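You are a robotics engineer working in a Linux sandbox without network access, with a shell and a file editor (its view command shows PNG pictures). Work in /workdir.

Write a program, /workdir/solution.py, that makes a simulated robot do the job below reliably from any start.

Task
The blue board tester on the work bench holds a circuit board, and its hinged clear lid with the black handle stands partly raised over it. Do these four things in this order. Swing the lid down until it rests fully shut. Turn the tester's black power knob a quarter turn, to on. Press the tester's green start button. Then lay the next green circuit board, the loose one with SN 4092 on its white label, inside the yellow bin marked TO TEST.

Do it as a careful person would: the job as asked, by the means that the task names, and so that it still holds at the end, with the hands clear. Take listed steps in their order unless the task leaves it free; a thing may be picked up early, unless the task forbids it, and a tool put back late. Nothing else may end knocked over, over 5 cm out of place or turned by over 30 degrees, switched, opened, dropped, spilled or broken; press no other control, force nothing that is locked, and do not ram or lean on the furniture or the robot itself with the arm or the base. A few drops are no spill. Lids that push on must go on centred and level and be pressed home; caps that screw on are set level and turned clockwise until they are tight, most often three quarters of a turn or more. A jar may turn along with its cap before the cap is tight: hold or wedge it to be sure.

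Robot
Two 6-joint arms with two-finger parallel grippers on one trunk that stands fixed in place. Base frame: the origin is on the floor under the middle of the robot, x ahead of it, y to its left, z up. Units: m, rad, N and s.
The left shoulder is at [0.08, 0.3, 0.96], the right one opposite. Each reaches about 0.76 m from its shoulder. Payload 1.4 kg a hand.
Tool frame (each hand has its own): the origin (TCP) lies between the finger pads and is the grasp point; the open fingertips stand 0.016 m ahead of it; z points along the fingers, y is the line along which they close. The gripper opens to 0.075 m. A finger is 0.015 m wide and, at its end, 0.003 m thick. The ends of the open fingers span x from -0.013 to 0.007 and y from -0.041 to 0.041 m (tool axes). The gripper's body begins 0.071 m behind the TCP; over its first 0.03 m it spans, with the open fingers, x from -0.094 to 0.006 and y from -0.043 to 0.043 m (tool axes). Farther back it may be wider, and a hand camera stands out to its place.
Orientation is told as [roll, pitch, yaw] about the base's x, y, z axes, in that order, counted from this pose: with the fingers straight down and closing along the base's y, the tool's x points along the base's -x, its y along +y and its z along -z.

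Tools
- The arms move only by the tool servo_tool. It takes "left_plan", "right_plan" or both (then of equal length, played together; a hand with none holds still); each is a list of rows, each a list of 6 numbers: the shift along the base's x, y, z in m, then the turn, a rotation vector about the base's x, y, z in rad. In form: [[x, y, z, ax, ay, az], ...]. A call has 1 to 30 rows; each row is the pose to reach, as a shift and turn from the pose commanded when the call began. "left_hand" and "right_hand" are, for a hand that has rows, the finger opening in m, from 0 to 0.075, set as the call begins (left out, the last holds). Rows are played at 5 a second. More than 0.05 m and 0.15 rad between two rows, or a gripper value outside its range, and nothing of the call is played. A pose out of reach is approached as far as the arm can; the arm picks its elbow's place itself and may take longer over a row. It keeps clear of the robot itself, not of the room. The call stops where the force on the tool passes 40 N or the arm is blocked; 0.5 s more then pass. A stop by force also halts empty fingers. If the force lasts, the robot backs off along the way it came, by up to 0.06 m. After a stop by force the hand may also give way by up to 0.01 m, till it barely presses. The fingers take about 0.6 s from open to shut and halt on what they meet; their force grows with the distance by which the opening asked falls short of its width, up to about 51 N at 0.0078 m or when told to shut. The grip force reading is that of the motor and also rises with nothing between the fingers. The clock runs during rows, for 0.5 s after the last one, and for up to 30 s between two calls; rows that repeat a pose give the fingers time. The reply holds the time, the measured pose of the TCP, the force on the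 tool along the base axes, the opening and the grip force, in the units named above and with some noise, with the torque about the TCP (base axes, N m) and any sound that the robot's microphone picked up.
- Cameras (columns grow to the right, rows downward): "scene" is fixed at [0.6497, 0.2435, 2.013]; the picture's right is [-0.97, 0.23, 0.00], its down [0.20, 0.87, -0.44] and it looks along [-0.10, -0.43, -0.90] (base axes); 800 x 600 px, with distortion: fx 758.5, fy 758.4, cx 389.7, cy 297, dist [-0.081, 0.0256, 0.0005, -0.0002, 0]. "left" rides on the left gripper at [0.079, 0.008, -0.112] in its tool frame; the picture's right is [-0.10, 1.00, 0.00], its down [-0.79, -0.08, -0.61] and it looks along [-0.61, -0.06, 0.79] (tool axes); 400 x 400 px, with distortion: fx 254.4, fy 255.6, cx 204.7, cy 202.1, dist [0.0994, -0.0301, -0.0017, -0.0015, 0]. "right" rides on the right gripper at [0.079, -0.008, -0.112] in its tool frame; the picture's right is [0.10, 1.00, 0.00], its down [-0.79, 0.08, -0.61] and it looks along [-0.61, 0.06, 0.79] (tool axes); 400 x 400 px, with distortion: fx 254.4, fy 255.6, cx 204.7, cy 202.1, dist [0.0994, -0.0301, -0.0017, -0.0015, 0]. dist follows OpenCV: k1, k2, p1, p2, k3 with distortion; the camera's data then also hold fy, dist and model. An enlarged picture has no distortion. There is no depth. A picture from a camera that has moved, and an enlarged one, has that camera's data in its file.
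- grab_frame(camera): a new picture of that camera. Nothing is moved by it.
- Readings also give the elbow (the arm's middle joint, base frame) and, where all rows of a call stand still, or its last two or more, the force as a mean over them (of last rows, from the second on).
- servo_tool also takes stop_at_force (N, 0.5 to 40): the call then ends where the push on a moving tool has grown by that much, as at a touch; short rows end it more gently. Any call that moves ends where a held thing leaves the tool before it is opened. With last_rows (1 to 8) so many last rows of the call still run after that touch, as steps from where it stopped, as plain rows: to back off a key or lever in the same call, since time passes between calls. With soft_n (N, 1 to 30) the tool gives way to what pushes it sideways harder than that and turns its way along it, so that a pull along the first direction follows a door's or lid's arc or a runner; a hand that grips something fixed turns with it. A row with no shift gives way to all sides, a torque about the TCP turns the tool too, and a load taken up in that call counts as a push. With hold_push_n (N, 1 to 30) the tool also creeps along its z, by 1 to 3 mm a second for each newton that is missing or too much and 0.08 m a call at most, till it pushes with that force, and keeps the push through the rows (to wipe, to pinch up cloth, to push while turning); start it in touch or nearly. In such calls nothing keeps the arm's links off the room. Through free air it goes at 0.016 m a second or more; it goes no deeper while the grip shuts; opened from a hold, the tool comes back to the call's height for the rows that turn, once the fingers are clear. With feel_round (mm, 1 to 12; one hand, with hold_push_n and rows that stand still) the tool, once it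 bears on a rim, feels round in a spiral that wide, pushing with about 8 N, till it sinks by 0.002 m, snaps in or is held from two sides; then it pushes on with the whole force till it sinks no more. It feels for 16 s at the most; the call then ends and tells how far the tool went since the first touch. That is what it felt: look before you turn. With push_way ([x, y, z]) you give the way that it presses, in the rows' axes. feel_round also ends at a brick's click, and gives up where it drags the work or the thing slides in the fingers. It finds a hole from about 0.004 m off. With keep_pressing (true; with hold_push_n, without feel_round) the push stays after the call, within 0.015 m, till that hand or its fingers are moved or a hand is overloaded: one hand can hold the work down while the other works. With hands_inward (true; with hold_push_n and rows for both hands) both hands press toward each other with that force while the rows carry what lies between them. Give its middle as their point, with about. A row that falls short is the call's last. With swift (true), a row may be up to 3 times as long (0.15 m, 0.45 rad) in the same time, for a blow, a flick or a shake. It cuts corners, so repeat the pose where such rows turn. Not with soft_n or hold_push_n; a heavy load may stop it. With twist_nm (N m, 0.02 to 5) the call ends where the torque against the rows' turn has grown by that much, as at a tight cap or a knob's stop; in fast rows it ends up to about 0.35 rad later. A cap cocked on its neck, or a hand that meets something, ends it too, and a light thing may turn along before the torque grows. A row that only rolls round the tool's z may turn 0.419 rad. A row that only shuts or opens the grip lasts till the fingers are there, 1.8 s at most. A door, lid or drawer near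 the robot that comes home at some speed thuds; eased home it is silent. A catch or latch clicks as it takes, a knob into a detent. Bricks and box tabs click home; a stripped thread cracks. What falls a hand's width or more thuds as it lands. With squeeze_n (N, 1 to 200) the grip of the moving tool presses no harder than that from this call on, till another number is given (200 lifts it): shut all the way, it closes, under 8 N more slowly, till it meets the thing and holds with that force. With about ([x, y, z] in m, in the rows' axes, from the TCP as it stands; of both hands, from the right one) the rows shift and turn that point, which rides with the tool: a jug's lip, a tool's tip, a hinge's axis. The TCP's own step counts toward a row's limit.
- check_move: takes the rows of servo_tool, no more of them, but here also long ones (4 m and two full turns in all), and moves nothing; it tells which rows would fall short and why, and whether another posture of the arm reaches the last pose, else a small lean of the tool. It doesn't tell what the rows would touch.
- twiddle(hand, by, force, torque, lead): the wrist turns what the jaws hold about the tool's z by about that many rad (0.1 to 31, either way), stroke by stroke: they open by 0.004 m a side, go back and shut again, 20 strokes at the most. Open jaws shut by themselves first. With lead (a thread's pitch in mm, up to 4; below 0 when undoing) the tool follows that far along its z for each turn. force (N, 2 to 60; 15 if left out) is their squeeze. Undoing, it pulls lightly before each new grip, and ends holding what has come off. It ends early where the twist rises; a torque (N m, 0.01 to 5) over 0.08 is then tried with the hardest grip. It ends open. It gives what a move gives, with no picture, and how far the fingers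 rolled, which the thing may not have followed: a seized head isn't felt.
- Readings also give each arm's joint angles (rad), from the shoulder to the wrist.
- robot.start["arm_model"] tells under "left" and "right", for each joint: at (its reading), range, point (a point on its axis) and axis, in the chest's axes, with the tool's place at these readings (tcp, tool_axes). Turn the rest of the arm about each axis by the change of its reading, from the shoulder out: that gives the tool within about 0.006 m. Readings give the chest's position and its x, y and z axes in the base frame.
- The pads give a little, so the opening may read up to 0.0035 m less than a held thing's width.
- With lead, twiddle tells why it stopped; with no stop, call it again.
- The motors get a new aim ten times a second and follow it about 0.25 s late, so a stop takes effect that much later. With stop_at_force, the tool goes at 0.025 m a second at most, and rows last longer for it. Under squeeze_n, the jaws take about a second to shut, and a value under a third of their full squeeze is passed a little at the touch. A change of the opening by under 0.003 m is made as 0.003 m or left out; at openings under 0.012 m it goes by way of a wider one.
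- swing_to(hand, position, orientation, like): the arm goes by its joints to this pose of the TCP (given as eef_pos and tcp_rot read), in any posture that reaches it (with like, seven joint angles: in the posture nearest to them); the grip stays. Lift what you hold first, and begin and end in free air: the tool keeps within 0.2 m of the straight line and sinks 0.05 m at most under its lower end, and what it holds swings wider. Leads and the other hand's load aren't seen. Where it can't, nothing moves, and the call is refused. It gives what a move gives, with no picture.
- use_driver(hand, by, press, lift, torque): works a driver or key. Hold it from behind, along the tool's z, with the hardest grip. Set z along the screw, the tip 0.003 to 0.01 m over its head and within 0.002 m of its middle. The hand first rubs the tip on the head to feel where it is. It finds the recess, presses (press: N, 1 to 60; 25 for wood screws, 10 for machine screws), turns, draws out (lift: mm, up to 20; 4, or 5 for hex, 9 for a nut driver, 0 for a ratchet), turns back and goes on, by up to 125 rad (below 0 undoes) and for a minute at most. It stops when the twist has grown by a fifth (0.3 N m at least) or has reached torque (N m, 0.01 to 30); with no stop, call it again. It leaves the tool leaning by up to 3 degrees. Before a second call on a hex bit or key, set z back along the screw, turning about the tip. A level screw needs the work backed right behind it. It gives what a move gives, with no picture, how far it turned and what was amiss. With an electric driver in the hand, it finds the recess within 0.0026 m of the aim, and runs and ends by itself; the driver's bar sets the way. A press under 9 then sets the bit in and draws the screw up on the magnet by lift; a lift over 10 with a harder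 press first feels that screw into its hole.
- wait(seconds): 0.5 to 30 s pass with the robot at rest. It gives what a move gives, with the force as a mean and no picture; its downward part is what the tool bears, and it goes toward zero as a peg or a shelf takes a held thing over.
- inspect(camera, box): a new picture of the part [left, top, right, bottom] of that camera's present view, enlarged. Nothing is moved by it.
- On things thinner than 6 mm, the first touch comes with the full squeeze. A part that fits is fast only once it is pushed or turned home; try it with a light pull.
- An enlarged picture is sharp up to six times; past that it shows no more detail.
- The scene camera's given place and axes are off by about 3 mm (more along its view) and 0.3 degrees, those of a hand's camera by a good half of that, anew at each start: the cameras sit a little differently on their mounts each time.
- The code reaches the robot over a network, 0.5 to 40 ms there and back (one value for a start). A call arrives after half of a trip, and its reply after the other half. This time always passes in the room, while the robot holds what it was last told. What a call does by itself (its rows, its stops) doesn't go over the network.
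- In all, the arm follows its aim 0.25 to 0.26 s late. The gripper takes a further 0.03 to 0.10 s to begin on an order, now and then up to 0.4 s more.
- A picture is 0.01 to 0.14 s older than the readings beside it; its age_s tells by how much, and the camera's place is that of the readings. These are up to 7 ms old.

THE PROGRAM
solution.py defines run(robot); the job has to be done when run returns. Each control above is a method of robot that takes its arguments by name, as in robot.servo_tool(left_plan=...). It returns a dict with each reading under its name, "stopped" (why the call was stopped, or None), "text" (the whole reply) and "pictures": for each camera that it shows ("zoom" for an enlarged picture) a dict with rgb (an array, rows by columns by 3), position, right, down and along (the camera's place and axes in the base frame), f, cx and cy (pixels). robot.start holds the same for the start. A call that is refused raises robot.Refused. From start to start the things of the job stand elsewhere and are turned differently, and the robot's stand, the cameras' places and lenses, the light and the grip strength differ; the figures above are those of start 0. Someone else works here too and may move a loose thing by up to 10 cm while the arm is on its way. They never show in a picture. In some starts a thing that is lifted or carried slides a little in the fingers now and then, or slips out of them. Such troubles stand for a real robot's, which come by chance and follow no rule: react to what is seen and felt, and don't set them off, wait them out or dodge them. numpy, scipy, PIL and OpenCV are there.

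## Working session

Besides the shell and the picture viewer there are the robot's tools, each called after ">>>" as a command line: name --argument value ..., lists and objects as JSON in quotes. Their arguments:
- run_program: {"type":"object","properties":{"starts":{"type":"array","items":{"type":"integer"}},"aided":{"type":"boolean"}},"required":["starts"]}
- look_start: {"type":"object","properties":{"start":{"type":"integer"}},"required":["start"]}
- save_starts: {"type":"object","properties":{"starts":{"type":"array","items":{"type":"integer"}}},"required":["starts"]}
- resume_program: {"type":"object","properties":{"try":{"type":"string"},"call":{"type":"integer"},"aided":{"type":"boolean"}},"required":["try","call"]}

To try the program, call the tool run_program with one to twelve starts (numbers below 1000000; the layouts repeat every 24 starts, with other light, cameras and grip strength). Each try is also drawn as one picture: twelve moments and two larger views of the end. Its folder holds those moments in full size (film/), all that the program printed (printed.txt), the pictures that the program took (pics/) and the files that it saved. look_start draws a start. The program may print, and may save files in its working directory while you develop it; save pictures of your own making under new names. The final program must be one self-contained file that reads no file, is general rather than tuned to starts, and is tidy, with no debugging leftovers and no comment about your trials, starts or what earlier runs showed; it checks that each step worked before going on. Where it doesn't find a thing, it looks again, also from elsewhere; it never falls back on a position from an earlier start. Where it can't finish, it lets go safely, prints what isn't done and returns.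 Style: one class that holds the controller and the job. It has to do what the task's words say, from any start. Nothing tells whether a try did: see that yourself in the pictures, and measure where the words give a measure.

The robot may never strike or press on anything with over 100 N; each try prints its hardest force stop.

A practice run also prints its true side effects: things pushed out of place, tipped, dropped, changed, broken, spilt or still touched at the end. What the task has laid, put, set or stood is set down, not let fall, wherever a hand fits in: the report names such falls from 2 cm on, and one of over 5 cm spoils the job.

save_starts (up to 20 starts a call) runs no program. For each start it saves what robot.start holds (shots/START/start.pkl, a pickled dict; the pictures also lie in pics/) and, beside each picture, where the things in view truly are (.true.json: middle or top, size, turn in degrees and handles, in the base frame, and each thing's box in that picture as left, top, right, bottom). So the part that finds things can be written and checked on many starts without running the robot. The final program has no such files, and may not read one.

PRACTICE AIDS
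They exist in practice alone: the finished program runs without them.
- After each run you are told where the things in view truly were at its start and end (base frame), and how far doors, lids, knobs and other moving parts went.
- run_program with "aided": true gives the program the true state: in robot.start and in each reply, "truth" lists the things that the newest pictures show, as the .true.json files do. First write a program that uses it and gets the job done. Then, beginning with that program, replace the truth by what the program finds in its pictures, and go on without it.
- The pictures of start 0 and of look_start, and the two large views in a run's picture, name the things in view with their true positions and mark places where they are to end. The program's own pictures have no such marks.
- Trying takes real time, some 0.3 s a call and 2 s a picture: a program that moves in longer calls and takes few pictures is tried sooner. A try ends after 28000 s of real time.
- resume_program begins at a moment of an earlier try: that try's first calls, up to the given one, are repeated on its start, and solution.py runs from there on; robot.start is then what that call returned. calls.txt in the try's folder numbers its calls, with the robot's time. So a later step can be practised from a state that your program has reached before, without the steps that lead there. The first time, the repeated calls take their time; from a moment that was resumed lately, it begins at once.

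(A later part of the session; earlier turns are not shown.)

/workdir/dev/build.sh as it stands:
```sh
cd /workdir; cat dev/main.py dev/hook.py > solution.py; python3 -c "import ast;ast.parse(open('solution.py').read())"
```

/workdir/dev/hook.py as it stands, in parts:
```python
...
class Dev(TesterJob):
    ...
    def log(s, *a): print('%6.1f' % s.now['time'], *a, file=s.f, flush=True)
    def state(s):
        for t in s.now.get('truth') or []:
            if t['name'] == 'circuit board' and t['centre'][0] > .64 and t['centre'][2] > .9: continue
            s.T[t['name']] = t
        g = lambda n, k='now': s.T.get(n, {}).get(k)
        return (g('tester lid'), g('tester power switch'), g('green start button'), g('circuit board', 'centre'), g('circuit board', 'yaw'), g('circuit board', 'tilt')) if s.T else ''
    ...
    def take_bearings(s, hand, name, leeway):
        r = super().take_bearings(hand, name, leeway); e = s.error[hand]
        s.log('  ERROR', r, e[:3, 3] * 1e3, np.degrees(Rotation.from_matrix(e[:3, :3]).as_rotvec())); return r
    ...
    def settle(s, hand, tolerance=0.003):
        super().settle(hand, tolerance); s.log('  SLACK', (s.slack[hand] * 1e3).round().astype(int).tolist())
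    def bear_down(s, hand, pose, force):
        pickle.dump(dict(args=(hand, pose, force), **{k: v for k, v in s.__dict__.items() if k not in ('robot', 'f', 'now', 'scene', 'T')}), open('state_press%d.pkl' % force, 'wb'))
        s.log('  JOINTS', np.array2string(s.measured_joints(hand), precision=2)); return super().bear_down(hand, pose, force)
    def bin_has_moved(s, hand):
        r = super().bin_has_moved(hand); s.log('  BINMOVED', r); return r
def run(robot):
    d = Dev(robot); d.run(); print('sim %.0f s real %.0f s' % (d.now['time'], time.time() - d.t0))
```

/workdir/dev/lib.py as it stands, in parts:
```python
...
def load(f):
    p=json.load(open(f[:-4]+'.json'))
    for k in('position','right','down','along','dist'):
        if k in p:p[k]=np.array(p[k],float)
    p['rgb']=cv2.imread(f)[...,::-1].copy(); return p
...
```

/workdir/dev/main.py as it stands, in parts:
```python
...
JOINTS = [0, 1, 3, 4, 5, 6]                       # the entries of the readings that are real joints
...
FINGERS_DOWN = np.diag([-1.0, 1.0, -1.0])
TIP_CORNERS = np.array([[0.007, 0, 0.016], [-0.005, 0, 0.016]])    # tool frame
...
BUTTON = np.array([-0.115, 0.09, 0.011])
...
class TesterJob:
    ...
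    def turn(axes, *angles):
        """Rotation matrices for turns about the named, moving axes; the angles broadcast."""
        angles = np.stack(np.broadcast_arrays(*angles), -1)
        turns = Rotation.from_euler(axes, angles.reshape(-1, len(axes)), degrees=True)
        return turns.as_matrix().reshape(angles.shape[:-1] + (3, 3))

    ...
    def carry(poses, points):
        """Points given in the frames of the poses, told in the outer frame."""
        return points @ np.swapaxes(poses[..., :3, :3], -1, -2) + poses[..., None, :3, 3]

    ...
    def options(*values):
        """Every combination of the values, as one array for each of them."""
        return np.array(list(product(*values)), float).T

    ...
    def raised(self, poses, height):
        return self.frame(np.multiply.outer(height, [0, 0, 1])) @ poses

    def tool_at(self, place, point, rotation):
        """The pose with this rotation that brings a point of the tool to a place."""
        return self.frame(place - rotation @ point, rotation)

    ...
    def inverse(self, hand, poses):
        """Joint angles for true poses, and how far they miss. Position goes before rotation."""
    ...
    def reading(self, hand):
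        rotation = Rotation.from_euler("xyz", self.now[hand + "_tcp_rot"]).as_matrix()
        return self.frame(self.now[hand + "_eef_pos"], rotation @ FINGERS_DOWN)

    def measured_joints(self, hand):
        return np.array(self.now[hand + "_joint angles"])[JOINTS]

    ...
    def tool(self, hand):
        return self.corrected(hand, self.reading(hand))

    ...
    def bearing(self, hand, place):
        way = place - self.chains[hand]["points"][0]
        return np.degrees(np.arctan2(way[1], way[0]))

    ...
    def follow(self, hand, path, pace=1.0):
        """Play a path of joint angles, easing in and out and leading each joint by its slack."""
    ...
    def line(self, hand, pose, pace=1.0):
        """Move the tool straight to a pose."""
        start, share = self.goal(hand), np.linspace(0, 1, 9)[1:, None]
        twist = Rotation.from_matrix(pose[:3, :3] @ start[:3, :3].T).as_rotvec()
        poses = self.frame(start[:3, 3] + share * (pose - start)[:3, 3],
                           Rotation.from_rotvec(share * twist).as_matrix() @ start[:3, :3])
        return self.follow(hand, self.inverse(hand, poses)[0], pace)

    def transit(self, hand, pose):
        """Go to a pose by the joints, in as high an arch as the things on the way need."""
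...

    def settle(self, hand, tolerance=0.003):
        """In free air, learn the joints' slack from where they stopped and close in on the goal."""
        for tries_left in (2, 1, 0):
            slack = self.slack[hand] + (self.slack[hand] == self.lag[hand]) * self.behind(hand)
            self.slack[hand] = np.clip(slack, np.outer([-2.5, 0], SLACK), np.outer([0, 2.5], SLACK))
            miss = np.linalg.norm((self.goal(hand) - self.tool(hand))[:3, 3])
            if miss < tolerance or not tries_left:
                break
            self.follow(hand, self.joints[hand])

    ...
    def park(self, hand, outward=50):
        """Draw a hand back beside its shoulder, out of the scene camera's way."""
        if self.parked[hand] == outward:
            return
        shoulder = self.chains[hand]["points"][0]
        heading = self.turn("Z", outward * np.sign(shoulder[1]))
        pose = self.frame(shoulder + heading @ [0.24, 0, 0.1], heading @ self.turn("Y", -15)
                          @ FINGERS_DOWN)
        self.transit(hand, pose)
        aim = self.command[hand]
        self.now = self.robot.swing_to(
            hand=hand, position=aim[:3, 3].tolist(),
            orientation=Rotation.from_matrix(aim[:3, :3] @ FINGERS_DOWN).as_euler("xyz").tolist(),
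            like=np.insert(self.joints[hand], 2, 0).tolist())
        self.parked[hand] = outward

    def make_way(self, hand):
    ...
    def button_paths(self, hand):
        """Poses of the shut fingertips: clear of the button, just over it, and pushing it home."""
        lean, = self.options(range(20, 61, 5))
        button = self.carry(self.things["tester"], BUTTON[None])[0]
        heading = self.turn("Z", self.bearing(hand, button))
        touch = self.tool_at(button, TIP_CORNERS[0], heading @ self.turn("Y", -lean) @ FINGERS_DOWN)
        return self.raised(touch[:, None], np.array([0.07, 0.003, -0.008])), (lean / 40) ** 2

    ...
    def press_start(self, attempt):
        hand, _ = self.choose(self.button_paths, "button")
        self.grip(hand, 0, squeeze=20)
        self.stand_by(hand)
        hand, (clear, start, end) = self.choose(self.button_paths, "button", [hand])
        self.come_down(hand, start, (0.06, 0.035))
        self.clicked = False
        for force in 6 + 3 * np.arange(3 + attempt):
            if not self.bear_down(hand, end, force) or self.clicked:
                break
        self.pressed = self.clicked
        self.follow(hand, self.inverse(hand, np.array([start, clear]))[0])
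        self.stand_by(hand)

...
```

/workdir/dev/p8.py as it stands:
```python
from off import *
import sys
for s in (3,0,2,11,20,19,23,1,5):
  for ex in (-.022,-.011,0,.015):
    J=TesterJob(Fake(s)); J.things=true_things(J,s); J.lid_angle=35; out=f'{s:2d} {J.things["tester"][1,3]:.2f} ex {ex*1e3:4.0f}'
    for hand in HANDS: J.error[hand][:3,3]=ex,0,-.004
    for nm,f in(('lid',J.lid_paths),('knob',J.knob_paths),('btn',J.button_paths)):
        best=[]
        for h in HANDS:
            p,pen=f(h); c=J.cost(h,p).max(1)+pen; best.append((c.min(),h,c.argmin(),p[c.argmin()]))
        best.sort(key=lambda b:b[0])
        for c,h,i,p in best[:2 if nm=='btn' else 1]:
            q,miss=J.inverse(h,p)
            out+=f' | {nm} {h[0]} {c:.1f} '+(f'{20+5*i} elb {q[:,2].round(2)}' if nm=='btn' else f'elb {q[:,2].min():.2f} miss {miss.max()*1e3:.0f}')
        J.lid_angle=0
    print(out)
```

>>> resume_program --try "036_start272108" --call 57

```text
start 272108: the program ran to its end; ended at 113 s after 11 calls; force stops 0; side effects: tester power is still touched; picture: runs/038_start272108/film.png
truly, at the start (base frame, m): tester lid middle [0.812, -0.1, 1.056], turned to 35.0 degrees (shut 0.0, open 100.0); tester power switch middle [0.647, -0.19, 0.966], turned to 0.0 degrees (shut 0.0, open 90.0); green start button middle [0.645, -0.01, 0.961], slid to -0.0 (shut 0.0, open 0.004); circuit board middle [0.428, -0.017, 0.887], turned -3.0 degrees; test bin top [0.466, -0.389, 0.884], turned 33.0 degrees; to test bin middle [0.466, -0.389, 0.91], turned 33.0 degrees; passed bin middle [0.68, 0.4, 0.91], turned -180.0 degrees; circuit board middle [0.668, -0.448, 0.918], turned 179.0 degrees; yellow read button middle [0.745, 0.272, 0.914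], slid to -0.0 (shut 0.0, open 0.004); rework bin middle [0.68, 0.535, 0.91], turned -180.0 degrees
truly, at the end (base frame, m): tester lid middle [0.793, -0.1, 0.998], turned to 0.0 degrees (shut 0.0, open 100.0); tester power switch middle [0.647, -0.19, 0.966], turned to 90.0 degrees (shut 0.0, open 90.0); green start button middle [0.645, -0.01, 0.961], slid to -0.0 (shut 0.0, open 0.004); circuit board middle [0.428, -0.017, 0.887], turned -3.0 degrees; test bin top [0.466, -0.389, 0.884], turned 33.0 degrees; circuit board middle [0.79, -0.1, 0.968], turned 180.0 degrees; circuit board middle [0.668, -0.448, 0.918], turned 179.0 degrees; to test bin middle [0.466, -0.389, 0.91], turned 33.0 degrees; circuit board middle [0.741, -0.448, 0.918], turned -179.0 degrees; circuit board middle [0.889, -0.448, 0.918], turned 180.0 degrees; circuit board middle [0.668, -0.56, 0.918], turned 180.0 degrees; circuit board middle [0.741, -0.56, 0.918], turned 180.0 degrees; circuit board middle [0.815, -0.56, 0.918], turned 180.0 degrees; board tester cord middle [0.98, 0.072, 0.895]
truly, parts that move: tester lid turns from 0 (shut) to 100 (open) degrees: 35 at the start, -0 to 35 on the way, 0 at the end; tester power switch turns from 0 (shut) to 90 (open) degrees: 0 at the start, 0 to 90 on the way, 90 at the end; green start button slides from 0 (shut) to 4 (open) mm: -0 at the start, -0 to -0 on the way, -0 at the end; yellow read button slides from 0 (shut) to 4 (open) mm: -0 at the start, -0 to -0 on the way, -0 at the end
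[[-2.583, 3.019], [-1.536, 2.059], [0.0, 0.0], [0.035, 3.054], [-1.536, 1.536], [0.035, 3.107], [-2.059, 2.059]]
    ['right_eef_pos: [0.6412, -0.195, 0.9801]', 'right_tcp_rot: [0.574, -0.103, -1.565]', 'right_contact_force: [7.3, 1.5, 1.9]', 'right_torque: [-0.17, 0.28, 0.12]', 'right_finger_gap: 0.0162', 'right_finger_force: 20.3', 'right_joint angles: [0.152, 0.798, 0.0, 0.845, 0.939, 1.737, 1.641]', 'right_elbow: [0.2671, -0.268, 1.1441]', "right joints allow a turn about the tool's z of: [0.349, -0.524]", 'heard: click']
[[0, 0, 0, 0, 0, 0]] every row is in reach
[[0, 0, 0, 0, 0, 0.05]] every row is in reach
[[0, 0, 0, 0, 0, -0.05]] every row is in reach
[[0, 0, 0, 0, 0.05, 0]] every row is in reach
[[0, 0, 0, 0, -0.05, 0]] every row is in reach
[[0, 0, 0, 0.05, 0, 0]] every row is in reach
[[0, 0, 0, -0.05, 0, 0]] every row is in reach
[[0, 0, 0.01, 0, 0, 0]] every row is in reach
[[0, 0, 0.03, 0, 0, 0]] every row is in reach
[[0, 0, 0.05, 0, 0, 0]] every row is in reach
[[0.01, 0, 0, 0, 0, 0]] every row is in reach
```

```bash
cd /workdir; cat > solution.py <<'E'
import numpy as np, pickle
def show(r):
    print('   ', [l for l in r['text'].split('\n') if not l.startswith(('left','chest','right_contact','right_torque','right_mean','right_elbow','right_finger_force'))])
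def run(robot):
    show(robot.servo_tool(right_plan=[[0]*6]*6, right_hand=0.028, squeeze_n=200))
    show(robot.servo_tool(right_plan=[[0]*6]*2))
    for rows in ([[0,0,0,0,0,0]], [[0,0,.01,0,0,0]], [[0,0,.03,0,0,0]], [[0,0,.05,0,0,0]]):
        r = robot.check_move(right_plan=rows); print(rows, r['text'][:300])
    show(robot.servo_tool(right_plan=[[0,0,z,0,0,0] for z in np.linspace(0,.05,11)]))
E
```

```text
(no output)
```

>>> resume_program --try "036_start272108" --call 57

```text
start 272108: the program ran to its end; ended at 117 s after 7 calls; force stops 0; side effects: none; picture: runs/039_start272108/film.png
truly, at the start (base frame, m): tester lid middle [0.812, -0.1, 1.056], turned to 35.0 degrees (shut 0.0, open 100.0); tester power switch middle [0.647, -0.19, 0.966], turned to 0.0 degrees (shut 0.0, open 90.0); green start button middle [0.645, -0.01, 0.961], slid to -0.0 (shut 0.0, open 0.004); circuit board middle [0.428, -0.017, 0.887], turned -3.0 degrees; test bin top [0.466, -0.389, 0.884], turned 33.0 degrees; to test bin middle [0.466, -0.389, 0.91], turned 33.0 degrees; passed bin middle [0.68, 0.4, 0.91], turned -180.0 degrees; circuit board middle [0.668, -0.448, 0.918], turned 179.0 degrees; yellow read button middle [0.745, 0.272, 0.914], slid to -0.0 (shut 0.0, open 0.004); rework bin middle [0.68, 0.535, 0.91], turned -180.0 degrees
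truly, at the end (base frame, m): tester lid middle [0.793, -0.1, 0.998], turned to 0.0 degrees (shut 0.0, open 100.0); tester power switch middle [0.647, -0.19, 0.966], turned to 90.0 degrees (shut 0.0, open 90.0); green start button middle [0.645, -0.01, 0.961], slid to -0.0 (shut 0.0, open 0.004); circuit board middle [0.428, -0.017, 0.887], turned -3.0 degrees; test bin top [0.466, -0.389, 0.884], turned 33.0 degrees; circuit board middle [0.79, -0.1, 0.968], turned 180.0 degrees; circuit board middle [0.668, -0.448, 0.918], turned 179.0 degrees; to test bin middle [0.466, -0.389, 0.91], turned 33.0 degrees; circuit board middle [0.741, -0.448, 0.918], turned -179.0 degrees; circuit board middle [0.889, -0.448, 0.918], turned 180.0 degrees; circuit board middle [0.668, -0.56, 0.918], turned 180.0 degrees; circuit board middle [0.741, -0.56, 0.918], turned 180.0 degrees; circuit board middle [0.815, -0.56, 0.918], turned 180.0 degrees; board tester cord middle [0.98, 0.072, 0.895]
truly, parts that move: tester lid turns from 0 (shut) to 100 (open) degrees: 35 at the start, 0 to 35 on the way, 0 at the end; tester power switch turns from 0 (shut) to 90 (open) degrees: 0 at the start, 0 to 90 on the way, 90 at the end; green start button slides from 0 (shut) to 4 (open) mm: -0 at the start, -0 to -0 on the way, -0 at the end; yellow read button slides from 0 (shut) to 4 (open) mm: -0 at the start, -0 to -0 on the way, -0 at the end
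    ['time: 114.4', 'right_eef_pos: [0.6452, -0.196, 0.9826]', 'right_tcp_rot: [0.59, -0.103, -1.573]', 'right_finger_gap: 0.0282', 'right_joint angles: [0.15, 0.799, 0.0, 0.843, 0.923, 1.74, 1.641]', "right hand out of reach, approached as far as the arm can: row 1 (row 1: the arm can't take that pose from this posture; short by 0.0 m and 0.052 rad)", "right joints allow a turn about the tool's z of: [0.349, -0.524]"]
    ['time: 115.3', 'right_eef_pos: [0.6452, -0.196, 0.9826]', 'right_tcp_rot: [0.59, -0.103, -1.573]', 'right_finger_gap: 0.0282', 'right_joint angles: [0.15, 0.799, 0.0, 0.843, 0.923, 1.74, 1.641]', "right joints allow a turn about the tool's z of: [0.349, -0.524]"]
[[0, 0, 0, 0, 0, 0]] every row is in reach
[[0, 0, 0.01, 0, 0, 0]] every row is in reach
[[0, 0, 0.03, 0, 0, 0]] every row is in reach
[[0, 0, 0.05, 0, 0, 0]] right hand would fall short: row 1 (row 1: the arm can't take that pose from this posture; short by 0.02 m and 0.0 rad; no clear posture reaches the last pose from here; it does with the tool turned by [0.157, -0.175, 0.122] rad about the base axes)
    ['time: 117.4', 'right_eef_pos: [0.6472, -0.1928, 1.0286]', 'right_tcp_rot: [0.599, -0.101, -1.567]', 'right_finger_gap: 0.0282', 'right_joint angles: [0.155, 0.983, 0.0, 0.312, 1.262, 1.74, 1.641]', "right hand out of reach, approached as far as the arm can: row 7 (row 7: the arm can't take that pose from this posture; short by 0.005 m and 0.0 rad)", "right joints allow a turn about the tool's z of: [0.349, 0.0]"]
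```

```bash
cd /workdir; grep -l "out of reach" runs/0*_start*/log.txt; cat dev/main.py dev/hook.py > solution.py; cat >> solution.py <<'E'
def run(robot):
    s0 = pickle.load(open('/workdir/shots/20/start.pkl', 'rb'))
    st = dict(s0); st.update(robot.start); st['pictures'] = s0['pictures']; robot.start = st
    d = Dev(robot); S = pickle.load(open('/workdir/runs/036_start272108/state_press6.pkl', 'rb')); hand, end, force = S.pop('args'); d.__dict__.update(S)
    button = d.carry(d.things["tester"], BUTTON[None])[0]
    heading = d.turn("Z", d.bearing(hand, button))
    first = True
    for lean in [60] * 10 + [65] * 4 + [70] * 6:
        touch = d.tool_at(button, TIP_CORNERS[0], heading @ d.turn("Y", -lean) @ FINGERS_DOWN)
        clear, start, end = d.raised(touch, np.array([0.03, 0.003, -0.008]))
        if not first:
            d.line(hand, clear, pace=0.5); d.line(hand, d.raised(start, 0.01), pace=0.5); d.settle(hand); d.line(hand, start, pace=0.4)
        first = False; d.clicked = False; q = d.measured_joints(hand)
        ok = d.bear_down(hand, end, 6); d.state()
        print(lean, ok, d.clicked, 'elbow %.2f' % q[2], np.round(d.now[hand + '_contact_force']), 'btn', d.state()[2], 'z %.1f' % (d.tool(hand)[2, 3] * 1e3 - touch[2, 3] * 1e3))
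        d.follow(hand, d.inverse(hand, np.array([start, clear]))[0])
E
```

```text
runs/014_start6/log.txt
runs/016_start26/log.txt
runs/016_start30/log.txt
runs/017_start2/log.txt
runs/036_start272108/log.txt
```

>>> resume_program --try "036_start272108" --call 79 --aided true

```text
start 272108: the program ran to its end; ended at 390 s after 108 calls; force stops 0; side effects: none; picture: runs/040_start272108/film.png
truly, at the start (base frame, m): tester lid middle [0.812, -0.1, 1.056], turned to 35.0 degrees (shut 0.0, open 100.0); tester power switch middle [0.647, -0.19, 0.966], turned to 0.0 degrees (shut 0.0, open 90.0); green start button middle [0.645, -0.01, 0.961], slid to -0.0 (shut 0.0, open 0.004); circuit board middle [0.428, -0.017, 0.887], turned -3.0 degrees; test bin top [0.466, -0.389, 0.884], turned 33.0 degrees; to test bin middle [0.466, -0.389, 0.91], turned 33.0 degrees; passed bin middle [0.68, 0.4, 0.91], turned -180.0 degrees; circuit board middle [0.668, -0.448, 0.918], turned 179.0 degrees; yellow read button middle [0.745, 0.272, 0.914], slid to -0.0 (shut 0.0, open 0.004); rework bin middle [0.68, 0.535, 0.91], turned -180.0 degrees
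truly, at the end (base frame, m): tester lid middle [0.793, -0.1, 0.998], turned to 0.0 degrees (shut 0.0, open 100.0); tester power switch middle [0.647, -0.19, 0.966], turned to 90.0 degrees (shut 0.0, open 90.0); green start button middle [0.645, -0.01, 0.961], slid to -0.0 (shut 0.0, open 0.004); circuit board middle [0.428, -0.017, 0.887], turned -3.0 degrees; test bin top [0.466, -0.389, 0.884], turned 33.0 degrees; circuit board middle [0.79, -0.1, 0.968], turned 180.0 degrees; to test bin middle [0.466, -0.389, 0.91], turned 33.0 degrees; yellow read button middle [0.745, 0.272, 0.914], slid to -0.0 (shut 0.0, open 0.004); board tester cord middle [0.98, 0.072, 0.895]; passed bin middle [0.68, 0.4, 0.91], turned -180.0 degrees
truly, parts that move: tester lid turns from 0 (shut) to 100 (open) degrees: 35 at the start, 0 to 35 on the way, 0 at the end; tester power switch turns from 0 (shut) to 90 (open) degrees: 0 at the start, 0 to 90 on the way, 90 at the end; green start button slides from 0 (shut) to 4 (open) mm: -0 at the start, -0 to 4 on the way, -0 at the end; yellow read button slides from 0 (shut) to 4 (open) mm: -0 at the start, -0 to -0 on the way, -0 at the end
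60 True True elbow 0.85 [-2.0  1.0  8.0] btn 0.004 z -8.7
60 True True elbow 0.89 [ 4.0 -2.0 11.0] btn 0.004 z -8.6
60 True True elbow 0.86 [-6.0  2.0  7.0] btn 0.004 z -8.7
60 True True elbow 0.84 [-7.0  4.0  6.0] btn 0.004 z -9.0
60 True True elbow 0.90 [-3.0  1.0  9.0] btn 0.004 z -8.9
60 True True elbow 0.87 [ 0.0 -0.0  9.0] btn 0.004 z -9.1
60 True True elbow 0.89 [-5.0  2.0  9.0] btn 0.004 z -9.4
60 True True elbow 0.88 [-5.0  2.0  8.0] btn 0.004 z -9.5
60 True True elbow 0.89 [-10.0   5.0   7.0] btn 0.004 z -9.6
60 True True elbow 0.88 [-3.0  2.0  8.0] btn 0.004 z -9.3
65 True True elbow 1.07 [-2.0  1.0  9.0] btn 0.004 z -9.7
65 True True elbow 1.09 [ 3.0 -1.0  9.0] btn 0.004 z -9.4
65 True True elbow 1.09 [-0.0  0.0  9.0] btn 0.004 z -9.5
65 True True elbow 1.09 [-2.0  1.0  9.0] btn 0.004 z -9.4
70 False True elbow 1.25 [ 1.0 -0.0 -0.0] btn -0.0 z -2.2
70 True True elbow 1.24 [-3.0  1.0 10.0] btn 0.004 z -10.1
70 False True elbow 1.25 [ 1.0 -1.0  2.0] btn 0.0 z -3.1
70 True True elbow 1.25 [-4.0  2.0  8.0] btn 0.004 z -10.0
70 True True elbow 1.24 [-4.0  2.0  9.0] btn 0.004 z -10.3
70 False True elbow 1.26 [ 1.0 -1.0  0.0] btn -0.0 z -2.7
```

```bash
cd /workdir; grep "bear_down" runs/040_start272108/log.txt | tail -11 | cut -c1-330; grep -h "out of reach" runs/014_start6/log.txt runs/016_start26/log.txt runs/016_start30/log.txt runs/017_start2/log.txt | cut -c1-200
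```

```text
 275.4 l bear_down/bear_down n 10 p [622.6  -6.4 975.0] err [20.1 -9.7 60.6] r10.2 F [-3  2  8] gap 0.0 click   (0.0, 90.0, 0.004, [0.428, -0.017, 0.887], -3.0, 0)
 286.8 l bear_down/bear_down n 9 p [623.8  -8.9 973.6] err [ 22.9 -13.1  63.8] r11.0 F [-2  1  9] gap 0.0 click   (0.0, 90.0, 0.004, [0.428, -0.017, 0.887], -3.0, 0)
 297.0 l bear_down/bear_down n 9 p [624.1  -8.1 973.9] err [ 23.2 -12.3  64.1] r10.8 F [ 3 -1  9] gap 0.0 click   (0.0, 90.0, 0.004, [0.428, -0.017, 0.887], -3.0, 0)
 310.3 l bear_down/bear_down n 9 p [622.9  -8.2 973.8] err [ 22.0 -12.4  64.0] r10.8 F [0 0 9] gap 0.0 click   (0.0, 90.0, 0.004, [0.428, -0.017, 0.887], -3.0, 0)
 322.0 l bear_down/bear_down n 9 p [623.8  -7.0 973.9] err [ 22.9 -11.2  64.1] r10.7 F [-2  1  9] gap 0.0 click   (0.0, 90.0, 0.004, [0.428, -0.017, 0.887], -3.0, 0)
 332.9 l bear_down/bear_down n 9 p [625.5 -10.4 980.1] err [-0.6 -0.3 -1.4] r0.1 F [1 0 0] gap 0.0 click stopped in row 9 (left hand): the arm was blocked (hand on something outside); the commanded pose is now the measured one  (0.0, 90.0, -0.0, [0.428, -0.017, 0.887], -3.0, 0)
 345.8 l bear_down/bear_down n 10 p [621.3  -6.3 972.2] err [ 21.3 -10.9  66.7] r10.1 F [-3  1 10] gap 0.0 click   (0.0, 90.0, 0.004, [0.428, -0.017, 0.887], -3.0, 0)
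 356.5 l bear_down/bear_down n 10 p [624.5  -8.1 979.2] err [-0.0  0.1 -0.7] r0.0 F [ 1 -1  2] gap 0.0 click stopped in row 10 (left hand): the arm was blocked (hand on something outside); the commanded pose is now the measured one  (0.0, 90.0, 0.0, [0.428, -0.017, 0.887], -3.0, 0)
 367.4 l bear_down/bear_down n 10 p [621.8  -6.8 972.3] err [ 21.8 -11.4  66.8] r10.5 F [-4  2  8] gap 0.0 click   (0.0, 90.0, 0.004, [0.428, -0.017, 0.887], -3.0, 0)
 377.8 l bear_down/bear_down n 10 p [621.9  -7.3 972.0] err [ 21.9 -11.9  66.5] r10.2 F [-4  2  9] gap 0.0 click   (0.0, 90.0, 0.004, [0.428, -0.017, 0.887], -3.0, 0)
 388.6 l bear_down/bear_down n 10 p [624.9  -9.2 979.6] err [-0.2  0.2 -0.9] r0.1 F [ 1 -1  0] gap 0.0 click stopped in row 10 (left hand): the arm was blocked (hand on something outside); the commanded pose is now the measured one  (0.0, 90.0, -0.0, [0.428, -0.017, 0.887], -3.0, 0)
 155.6 l grip/let_go n 6 p [405.1  62.2 903.8] err [ 6.8 -7.3 13.4] r2.5 F [-1  1  0] gap 32.3   ['left hand out of reach, approached as far as the arm can'] (0.0, 90.0, -0.0, [0.417, 0.101, 0.891], 1
 161.1 l grip/let_go n 6 p [ 435.2 -163.3  906.5] err [ 3.4 -8.8 18.2] r3.4 F [-1  2 -1] gap 32.0   ['left hand out of reach, approached as far as the arm can'] 
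 150.1 l grip/let_go n 6 p [392.3  54.1 906.3] err [ 6.1 -6.2 12.9] r2.6 F [0 0 2] gap 31.9   ['left hand out of reach, approached as far as the arm can'] 
  77.3 r grip/grip n 6 p [ 652.4 -244.1  993.1] err [ 1.4 -6.7  5.0] r1.7 F [1 1 0] gap 27.9   ['right hand out of reach, approached as far as the arm can'] (0.0, 90.0, -0.0, [0.464, 0.135, 0.887], -1
  78.8 r line/lift n 6 p [ 646.1 -234.5 1014.7] err [ -4.9   2.9 -23.4] r4.4 F [ 5  0 -1] gap 27.9   ['right hand out of reach, approached as far as the arm can'] (0.0, 90.0, -0.0, [0.464, 0.135, 0.88
```

```bash
cd /workdir; python3 - <<'E'
s=open('solution.py').read()
s=s.replace("for lean in [60] * 10 + [65] * 4 + [70] * 6:","for lean, force in [(60, 1), (60, 2), (60, 2), (60, 3), (60, 3), (60, 4), (60, 4), (60, 5), (60, 5), (70, 2), (70, 3), (70, 4), (70, 4), (70, 5), (70, 5), (70, 5)]:").replace("d.bear_down(hand, end, 6)","d.bear_down(hand, end, force)").replace("print(lean, ok","print(lean, force, ok")
open('solution.py','w').write(s)
E
```

```text
(no output)
```

>>> resume_program --try "036_start272108" --call 79 --aided true

```text
start 272108: the program ran to its end; ended at 326 s after 78 calls; force stops 0; side effects: none; picture: runs/041_start272108/film.png
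truly, at the start (base frame, m): tester lid middle [0.812, -0.1, 1.056], turned to 35.0 degrees (shut 0.0, open 100.0); tester power switch middle [0.647, -0.19, 0.966], turned to 0.0 degrees (shut 0.0, open 90.0); green start button middle [0.645, -0.01, 0.961], slid to -0.0 (shut 0.0, open 0.004); circuit board middle [0.428, -0.017, 0.887], turned -3.0 degrees; test bin top [0.466, -0.389, 0.884], turned 33.0 degrees; to test bin middle [0.466, -0.389, 0.91], turned 33.0 degrees; passed bin middle [0.68, 0.4, 0.91], turned -180.0 degrees; circuit board middle [0.668, -0.448, 0.918], turned 179.0 degrees; yellow read button middle [0.745, 0.272, 0.914], slid to -0.0 (shut 0.0, open 0.004); rework bin middle [0.68, 0.535, 0.91], turned -180.0 degrees
truly, at the end (base frame, m): tester lid middle [0.793, -0.1, 0.998], turned to 0.0 degrees (shut 0.0, open 100.0); tester power switch middle [0.647, -0.19, 0.966], turned to 90.0 degrees (shut 0.0, open 90.0); green start button middle [0.645, -0.01, 0.961], slid to -0.0 (shut 0.0, open 0.004); circuit board middle [0.428, -0.017, 0.887], turned -3.0 degrees; test bin top [0.466, -0.389, 0.884], turned 33.0 degrees; circuit board middle [0.79, -0.1, 0.968], turned 180.0 degrees; to test bin middle [0.466, -0.389, 0.91], turned 33.0 degrees; yellow read button middle [0.745, 0.272, 0.914], slid to -0.0 (shut 0.0, open 0.004); board tester cord middle [0.98, 0.072, 0.895]; passed bin middle [0.68, 0.4, 0.91], turned -180.0 degrees; board tester plug middle [1.063, 0.1, 0.98], turned -90.0 degrees
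truly, parts that move: tester lid turns from 0 (shut) to 100 (open) degrees: 35 at the start, 0 to 35 on the way, 0 at the end; tester power switch turns from 0 (shut) to 90 (open) degrees: 0 at the start, 0 to 90 on the way, 90 at the end; green start button slides from 0 (shut) to 4 (open) mm: -0 at the start, -0 to 4 on the way, -0 at the end; yellow read button slides from 0 (shut) to 4 (open) mm: -0 at the start, -0 to -0 on the way, -0 at the end
60 1 True False elbow 0.85 [-6.0  3.0  0.0] btn 0.0012 z -4.4
60 2 True True elbow 0.87 [ 4.0 -2.0  6.0] btn 0.0038 z -7.3
60 2 True True elbow 0.87 [-2.0  1.0  4.0] btn 0.0027 z -6.0
60 3 True True elbow 0.87 [-2.0  1.0  6.0] btn 0.004 z -7.4
60 3 True True elbow 0.86 [ 2.0 -2.0  6.0] btn 0.004 z -7.6
60 4 True True elbow 0.89 [-2.0  1.0  5.0] btn 0.004 z -7.9
60 4 True True elbow 0.88 [ 2.0 -1.0  9.0] btn 0.004 z -8.1
60 5 True True elbow 0.88 [ 0.0 -1.0  8.0] btn 0.004 z -8.9
60 5 True True elbow 0.88 [-5.0  3.0  6.0] btn 0.004 z -8.8
70 2 True False elbow 1.23 [-0.0  0.0  3.0] btn 0.0019 z -6.3
70 3 True True elbow 1.24 [-1.0  0.0  6.0] btn 0.0031 z -7.7
70 4 True True elbow 1.25 [-1.0 -0.0  6.0] btn 0.004 z -9.3
70 4 True True elbow 1.25 [-4.0  1.0  6.0] btn 0.004 z -9.3
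70 5 True True elbow 1.25 [-1.0  1.0  7.0] btn 0.004 z -9.6
70 5 True True elbow 1.26 [-5.0  3.0  5.0] btn 0.004 z -9.4
70 5 True True elbow 1.25 [ 1.0 -0.0  7.0] btn 0.004 z -9.7
```

```bash
cd /workdir/dev; python3 - <<'E'
s=open('main.py').read()
def sub(a,b):
    global s
    assert s.count(a)==1,(s.count(a),a)
    s=s.replace(a,b)
sub('''        self.transit(hand, pose)
        aim = self.command[hand]
        self.now = self.robot.swing_to(
            hand=hand, position=aim[:3, 3].tolist(),
            orientation=Rotation.from_matrix(aim[:3, :3] @ FINGERS_DOWN).as_euler("xyz").tolist(),
            like=np.insert(self.joints[hand], 2, 0).tolist())
        self.parked[hand] = outward
''','''        self.transit(hand, pose)
        self.restate_aim(hand)
        self.parked[hand] = outward
''')
sub('''    def settle(self, hand, tolerance=0.003):''','''    def restate_aim(self, hand):
        """Name the commanded pose outright: rows are relative, and the servo may cut one short."""
        aim = self.command[hand]
        angles = Rotation.from_matrix(aim[:3, :3] @ FINGERS_DOWN).as_euler("xyz")
        with suppress(self.robot.Refused):
            self.now = self.robot.swing_to(
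                hand=hand, position=aim[:3, 3].tolist(), orientation=angles.tolist(),
                like=np.insert(self.joints[hand], 2, 0).tolist())

    def settle(self, hand, tolerance=0.003):''')
sub('''            self.transit(hand, pose)
            if self.take_bearings(hand, "tester", 0.03):''','''            self.transit(hand, pose)
            self.restate_aim(hand)
            if self.take_bearings(hand, "tester", 0.03):''')
sub("lean, = self.options(range(20, 61, 5))","lean, = self.options(range(20, 66, 5))")
sub("for force in 6 + 3 * np.arange(3 + attempt):","for force in 4.5 + 1.5 * np.arange(2 + attempt):")
open('main.py','w').write(s)
h=open('hook.py').read()
i=h.index("    def bear_down"); j=h.index("    def bin_has_moved")
h=h[:i]+'''    def bear_down(s, hand, pose, force):
        s.log('  JOINTS', np.array2string(s.measured_joints(hand), precision=2)); return super().bear_down(hand, pose, force)
    def restate_aim(s, hand):
        t, p = s.now['time'], s.reading(hand); super().restate_aim(hand)
        s.log('  RESTATE', 'REFUSED' if s.now['time'] == t else '', (s.reading(hand) - p)[:3, 3] * 1e3, s.now['stopped'] or '')
'''+h[j:]
open('hook.py','w').write(h)
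E
python3 p8.py | sed 's/  */ /g' | cut -d'|' -f1,4,5 | head -24; bash build.sh; python3 -c "
for n in (11,19,20,23,2,3,0,1,5,4,14,9): print(next(k for k in range(300000+n*1013,400000) if k%24==n),end=', ')"
```

```text
 3 -0.25 ex -22 | btn r 2.7 55 elb [0.7 1.1 1.1] | btn l 35.7 65 elb [0.3 0.3 0.3]
 3 -0.25 ex -11 | btn r 2.7 55 elb [0.9 1.2 1.2] | btn l 31.1 65 elb [0.3 0.3 0.3]
 3 -0.25 ex 0 | btn r 2.1 50 elb [0.7 1.1 1.1] | btn l 26.8 65 elb [0.3 0.3 0.3]
 3 -0.25 ex 15 | btn r 1.6 50 elb [0.8 1.2 1.2] | btn l 21.4 65 elb [0.3 0.3 0.3]
 0 -0.20 ex -22 | btn r 2.3 60 elb [0.9 1.2 1.2] | btn l 21.4 65 elb [0.3 0.3 0.3]
 0 -0.20 ex -11 | btn r 2.2 55 elb [0.7 1.1 1.1] | btn l 17.5 65 elb [0.3 0.3 0.3]
 0 -0.20 ex 0 | btn r 2.0 55 elb [0.8 1.2 1.2] | btn l 13.9 65 elb [0.3 0.5 0.6]
 0 -0.20 ex 15 | btn r 1.9 55 elb [1.0 1.3 1.3] | btn l 9.2 65 elb [0.3 0.7 0.8]
 2 -0.15 ex -22 | btn r 7.7 55 elb [0.3 0.8 0.9] | btn l 10.5 65 elb [0.3 0.7 0.7]
 2 -0.15 ex -11 | btn r 4.5 55 elb [0.3 0.9 1.0] | btn l 7.0 65 elb [0.3 0.8 0.9]
 2 -0.15 ex 0 | btn r 2.9 55 elb [0.6 1.0 1.1] | btn l 3.9 65 elb [0.5 0.9 1.0]
 2 -0.15 ex 15 | btn r 2.9 55 elb [0.8 1.1 1.2] | btn l 2.9 65 elb [0.7 1.1 1.1]
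11 -0.10 ex -22 | btn l 3.3 65 elb [0.6 1.0 1.0] | btn r 4.7 65 elb [0.7 1.1 1.1]
11 -0.10 ex -11 | btn l 2.9 65 elb [0.8 1.1 1.1] | btn r 3.5 60 elb [0.5 1.0 1.0]
11 -0.10 ex 0 | btn l 2.7 65 elb [0.9 1.2 1.2] | btn r 3.3 60 elb [0.7 1.1 1.1]
11 -0.10 ex 15 | btn l 2.5 60 elb [0.7 1.1 1.1] | btn r 3.2 60 elb [0.8 1.2 1.2]
20 -0.10 ex -22 | btn r 2.9 65 elb [0.7 1.1 1.1] | btn l 3.3 65 elb [0.6 1.0 1.0]
20 -0.10 ex -11 | btn r 2.7 65 elb [0.9 1.1 1.2] | btn l 2.9 65 elb [0.8 1.1 1.1]
20 -0.10 ex 0 | btn r 2.6 65 elb [1.0 1.2 1.3] | btn l 2.7 65 elb [0.9 1.2 1.2]
20 -0.10 ex 15 | btn r 2.3 60 elb [0.8 1.2 1.2] | btn l 2.5 60 elb [0.7 1.1 1.1]
19 -0.10 ex -22 | btn r 2.9 65 elb [0.7 1.1 1.1] | btn l 3.4 65 elb [0.6 1.0 1.0]
19 -0.10 ex -11 | btn r 2.7 65 elb [0.9 1.1 1.2] | btn l 2.9 65 elb [0.8 1.1 1.1]
19 -0.10 ex 0 | btn r 2.6 65 elb [1.0 1.2 1.3] | btn l 2.7 65 elb [0.9 1.2 1.2]
19 -0.10 ex 15 | btn r 2.3 60 elb [0.8 1.2 1.2] | btn l 2.5 60 elb [0.7 1.1 1.1]
311147, 319267, 320276, 323303, 302042, 303051, 300000, 301033, 305069, 304060, 314198, 309129, 
```

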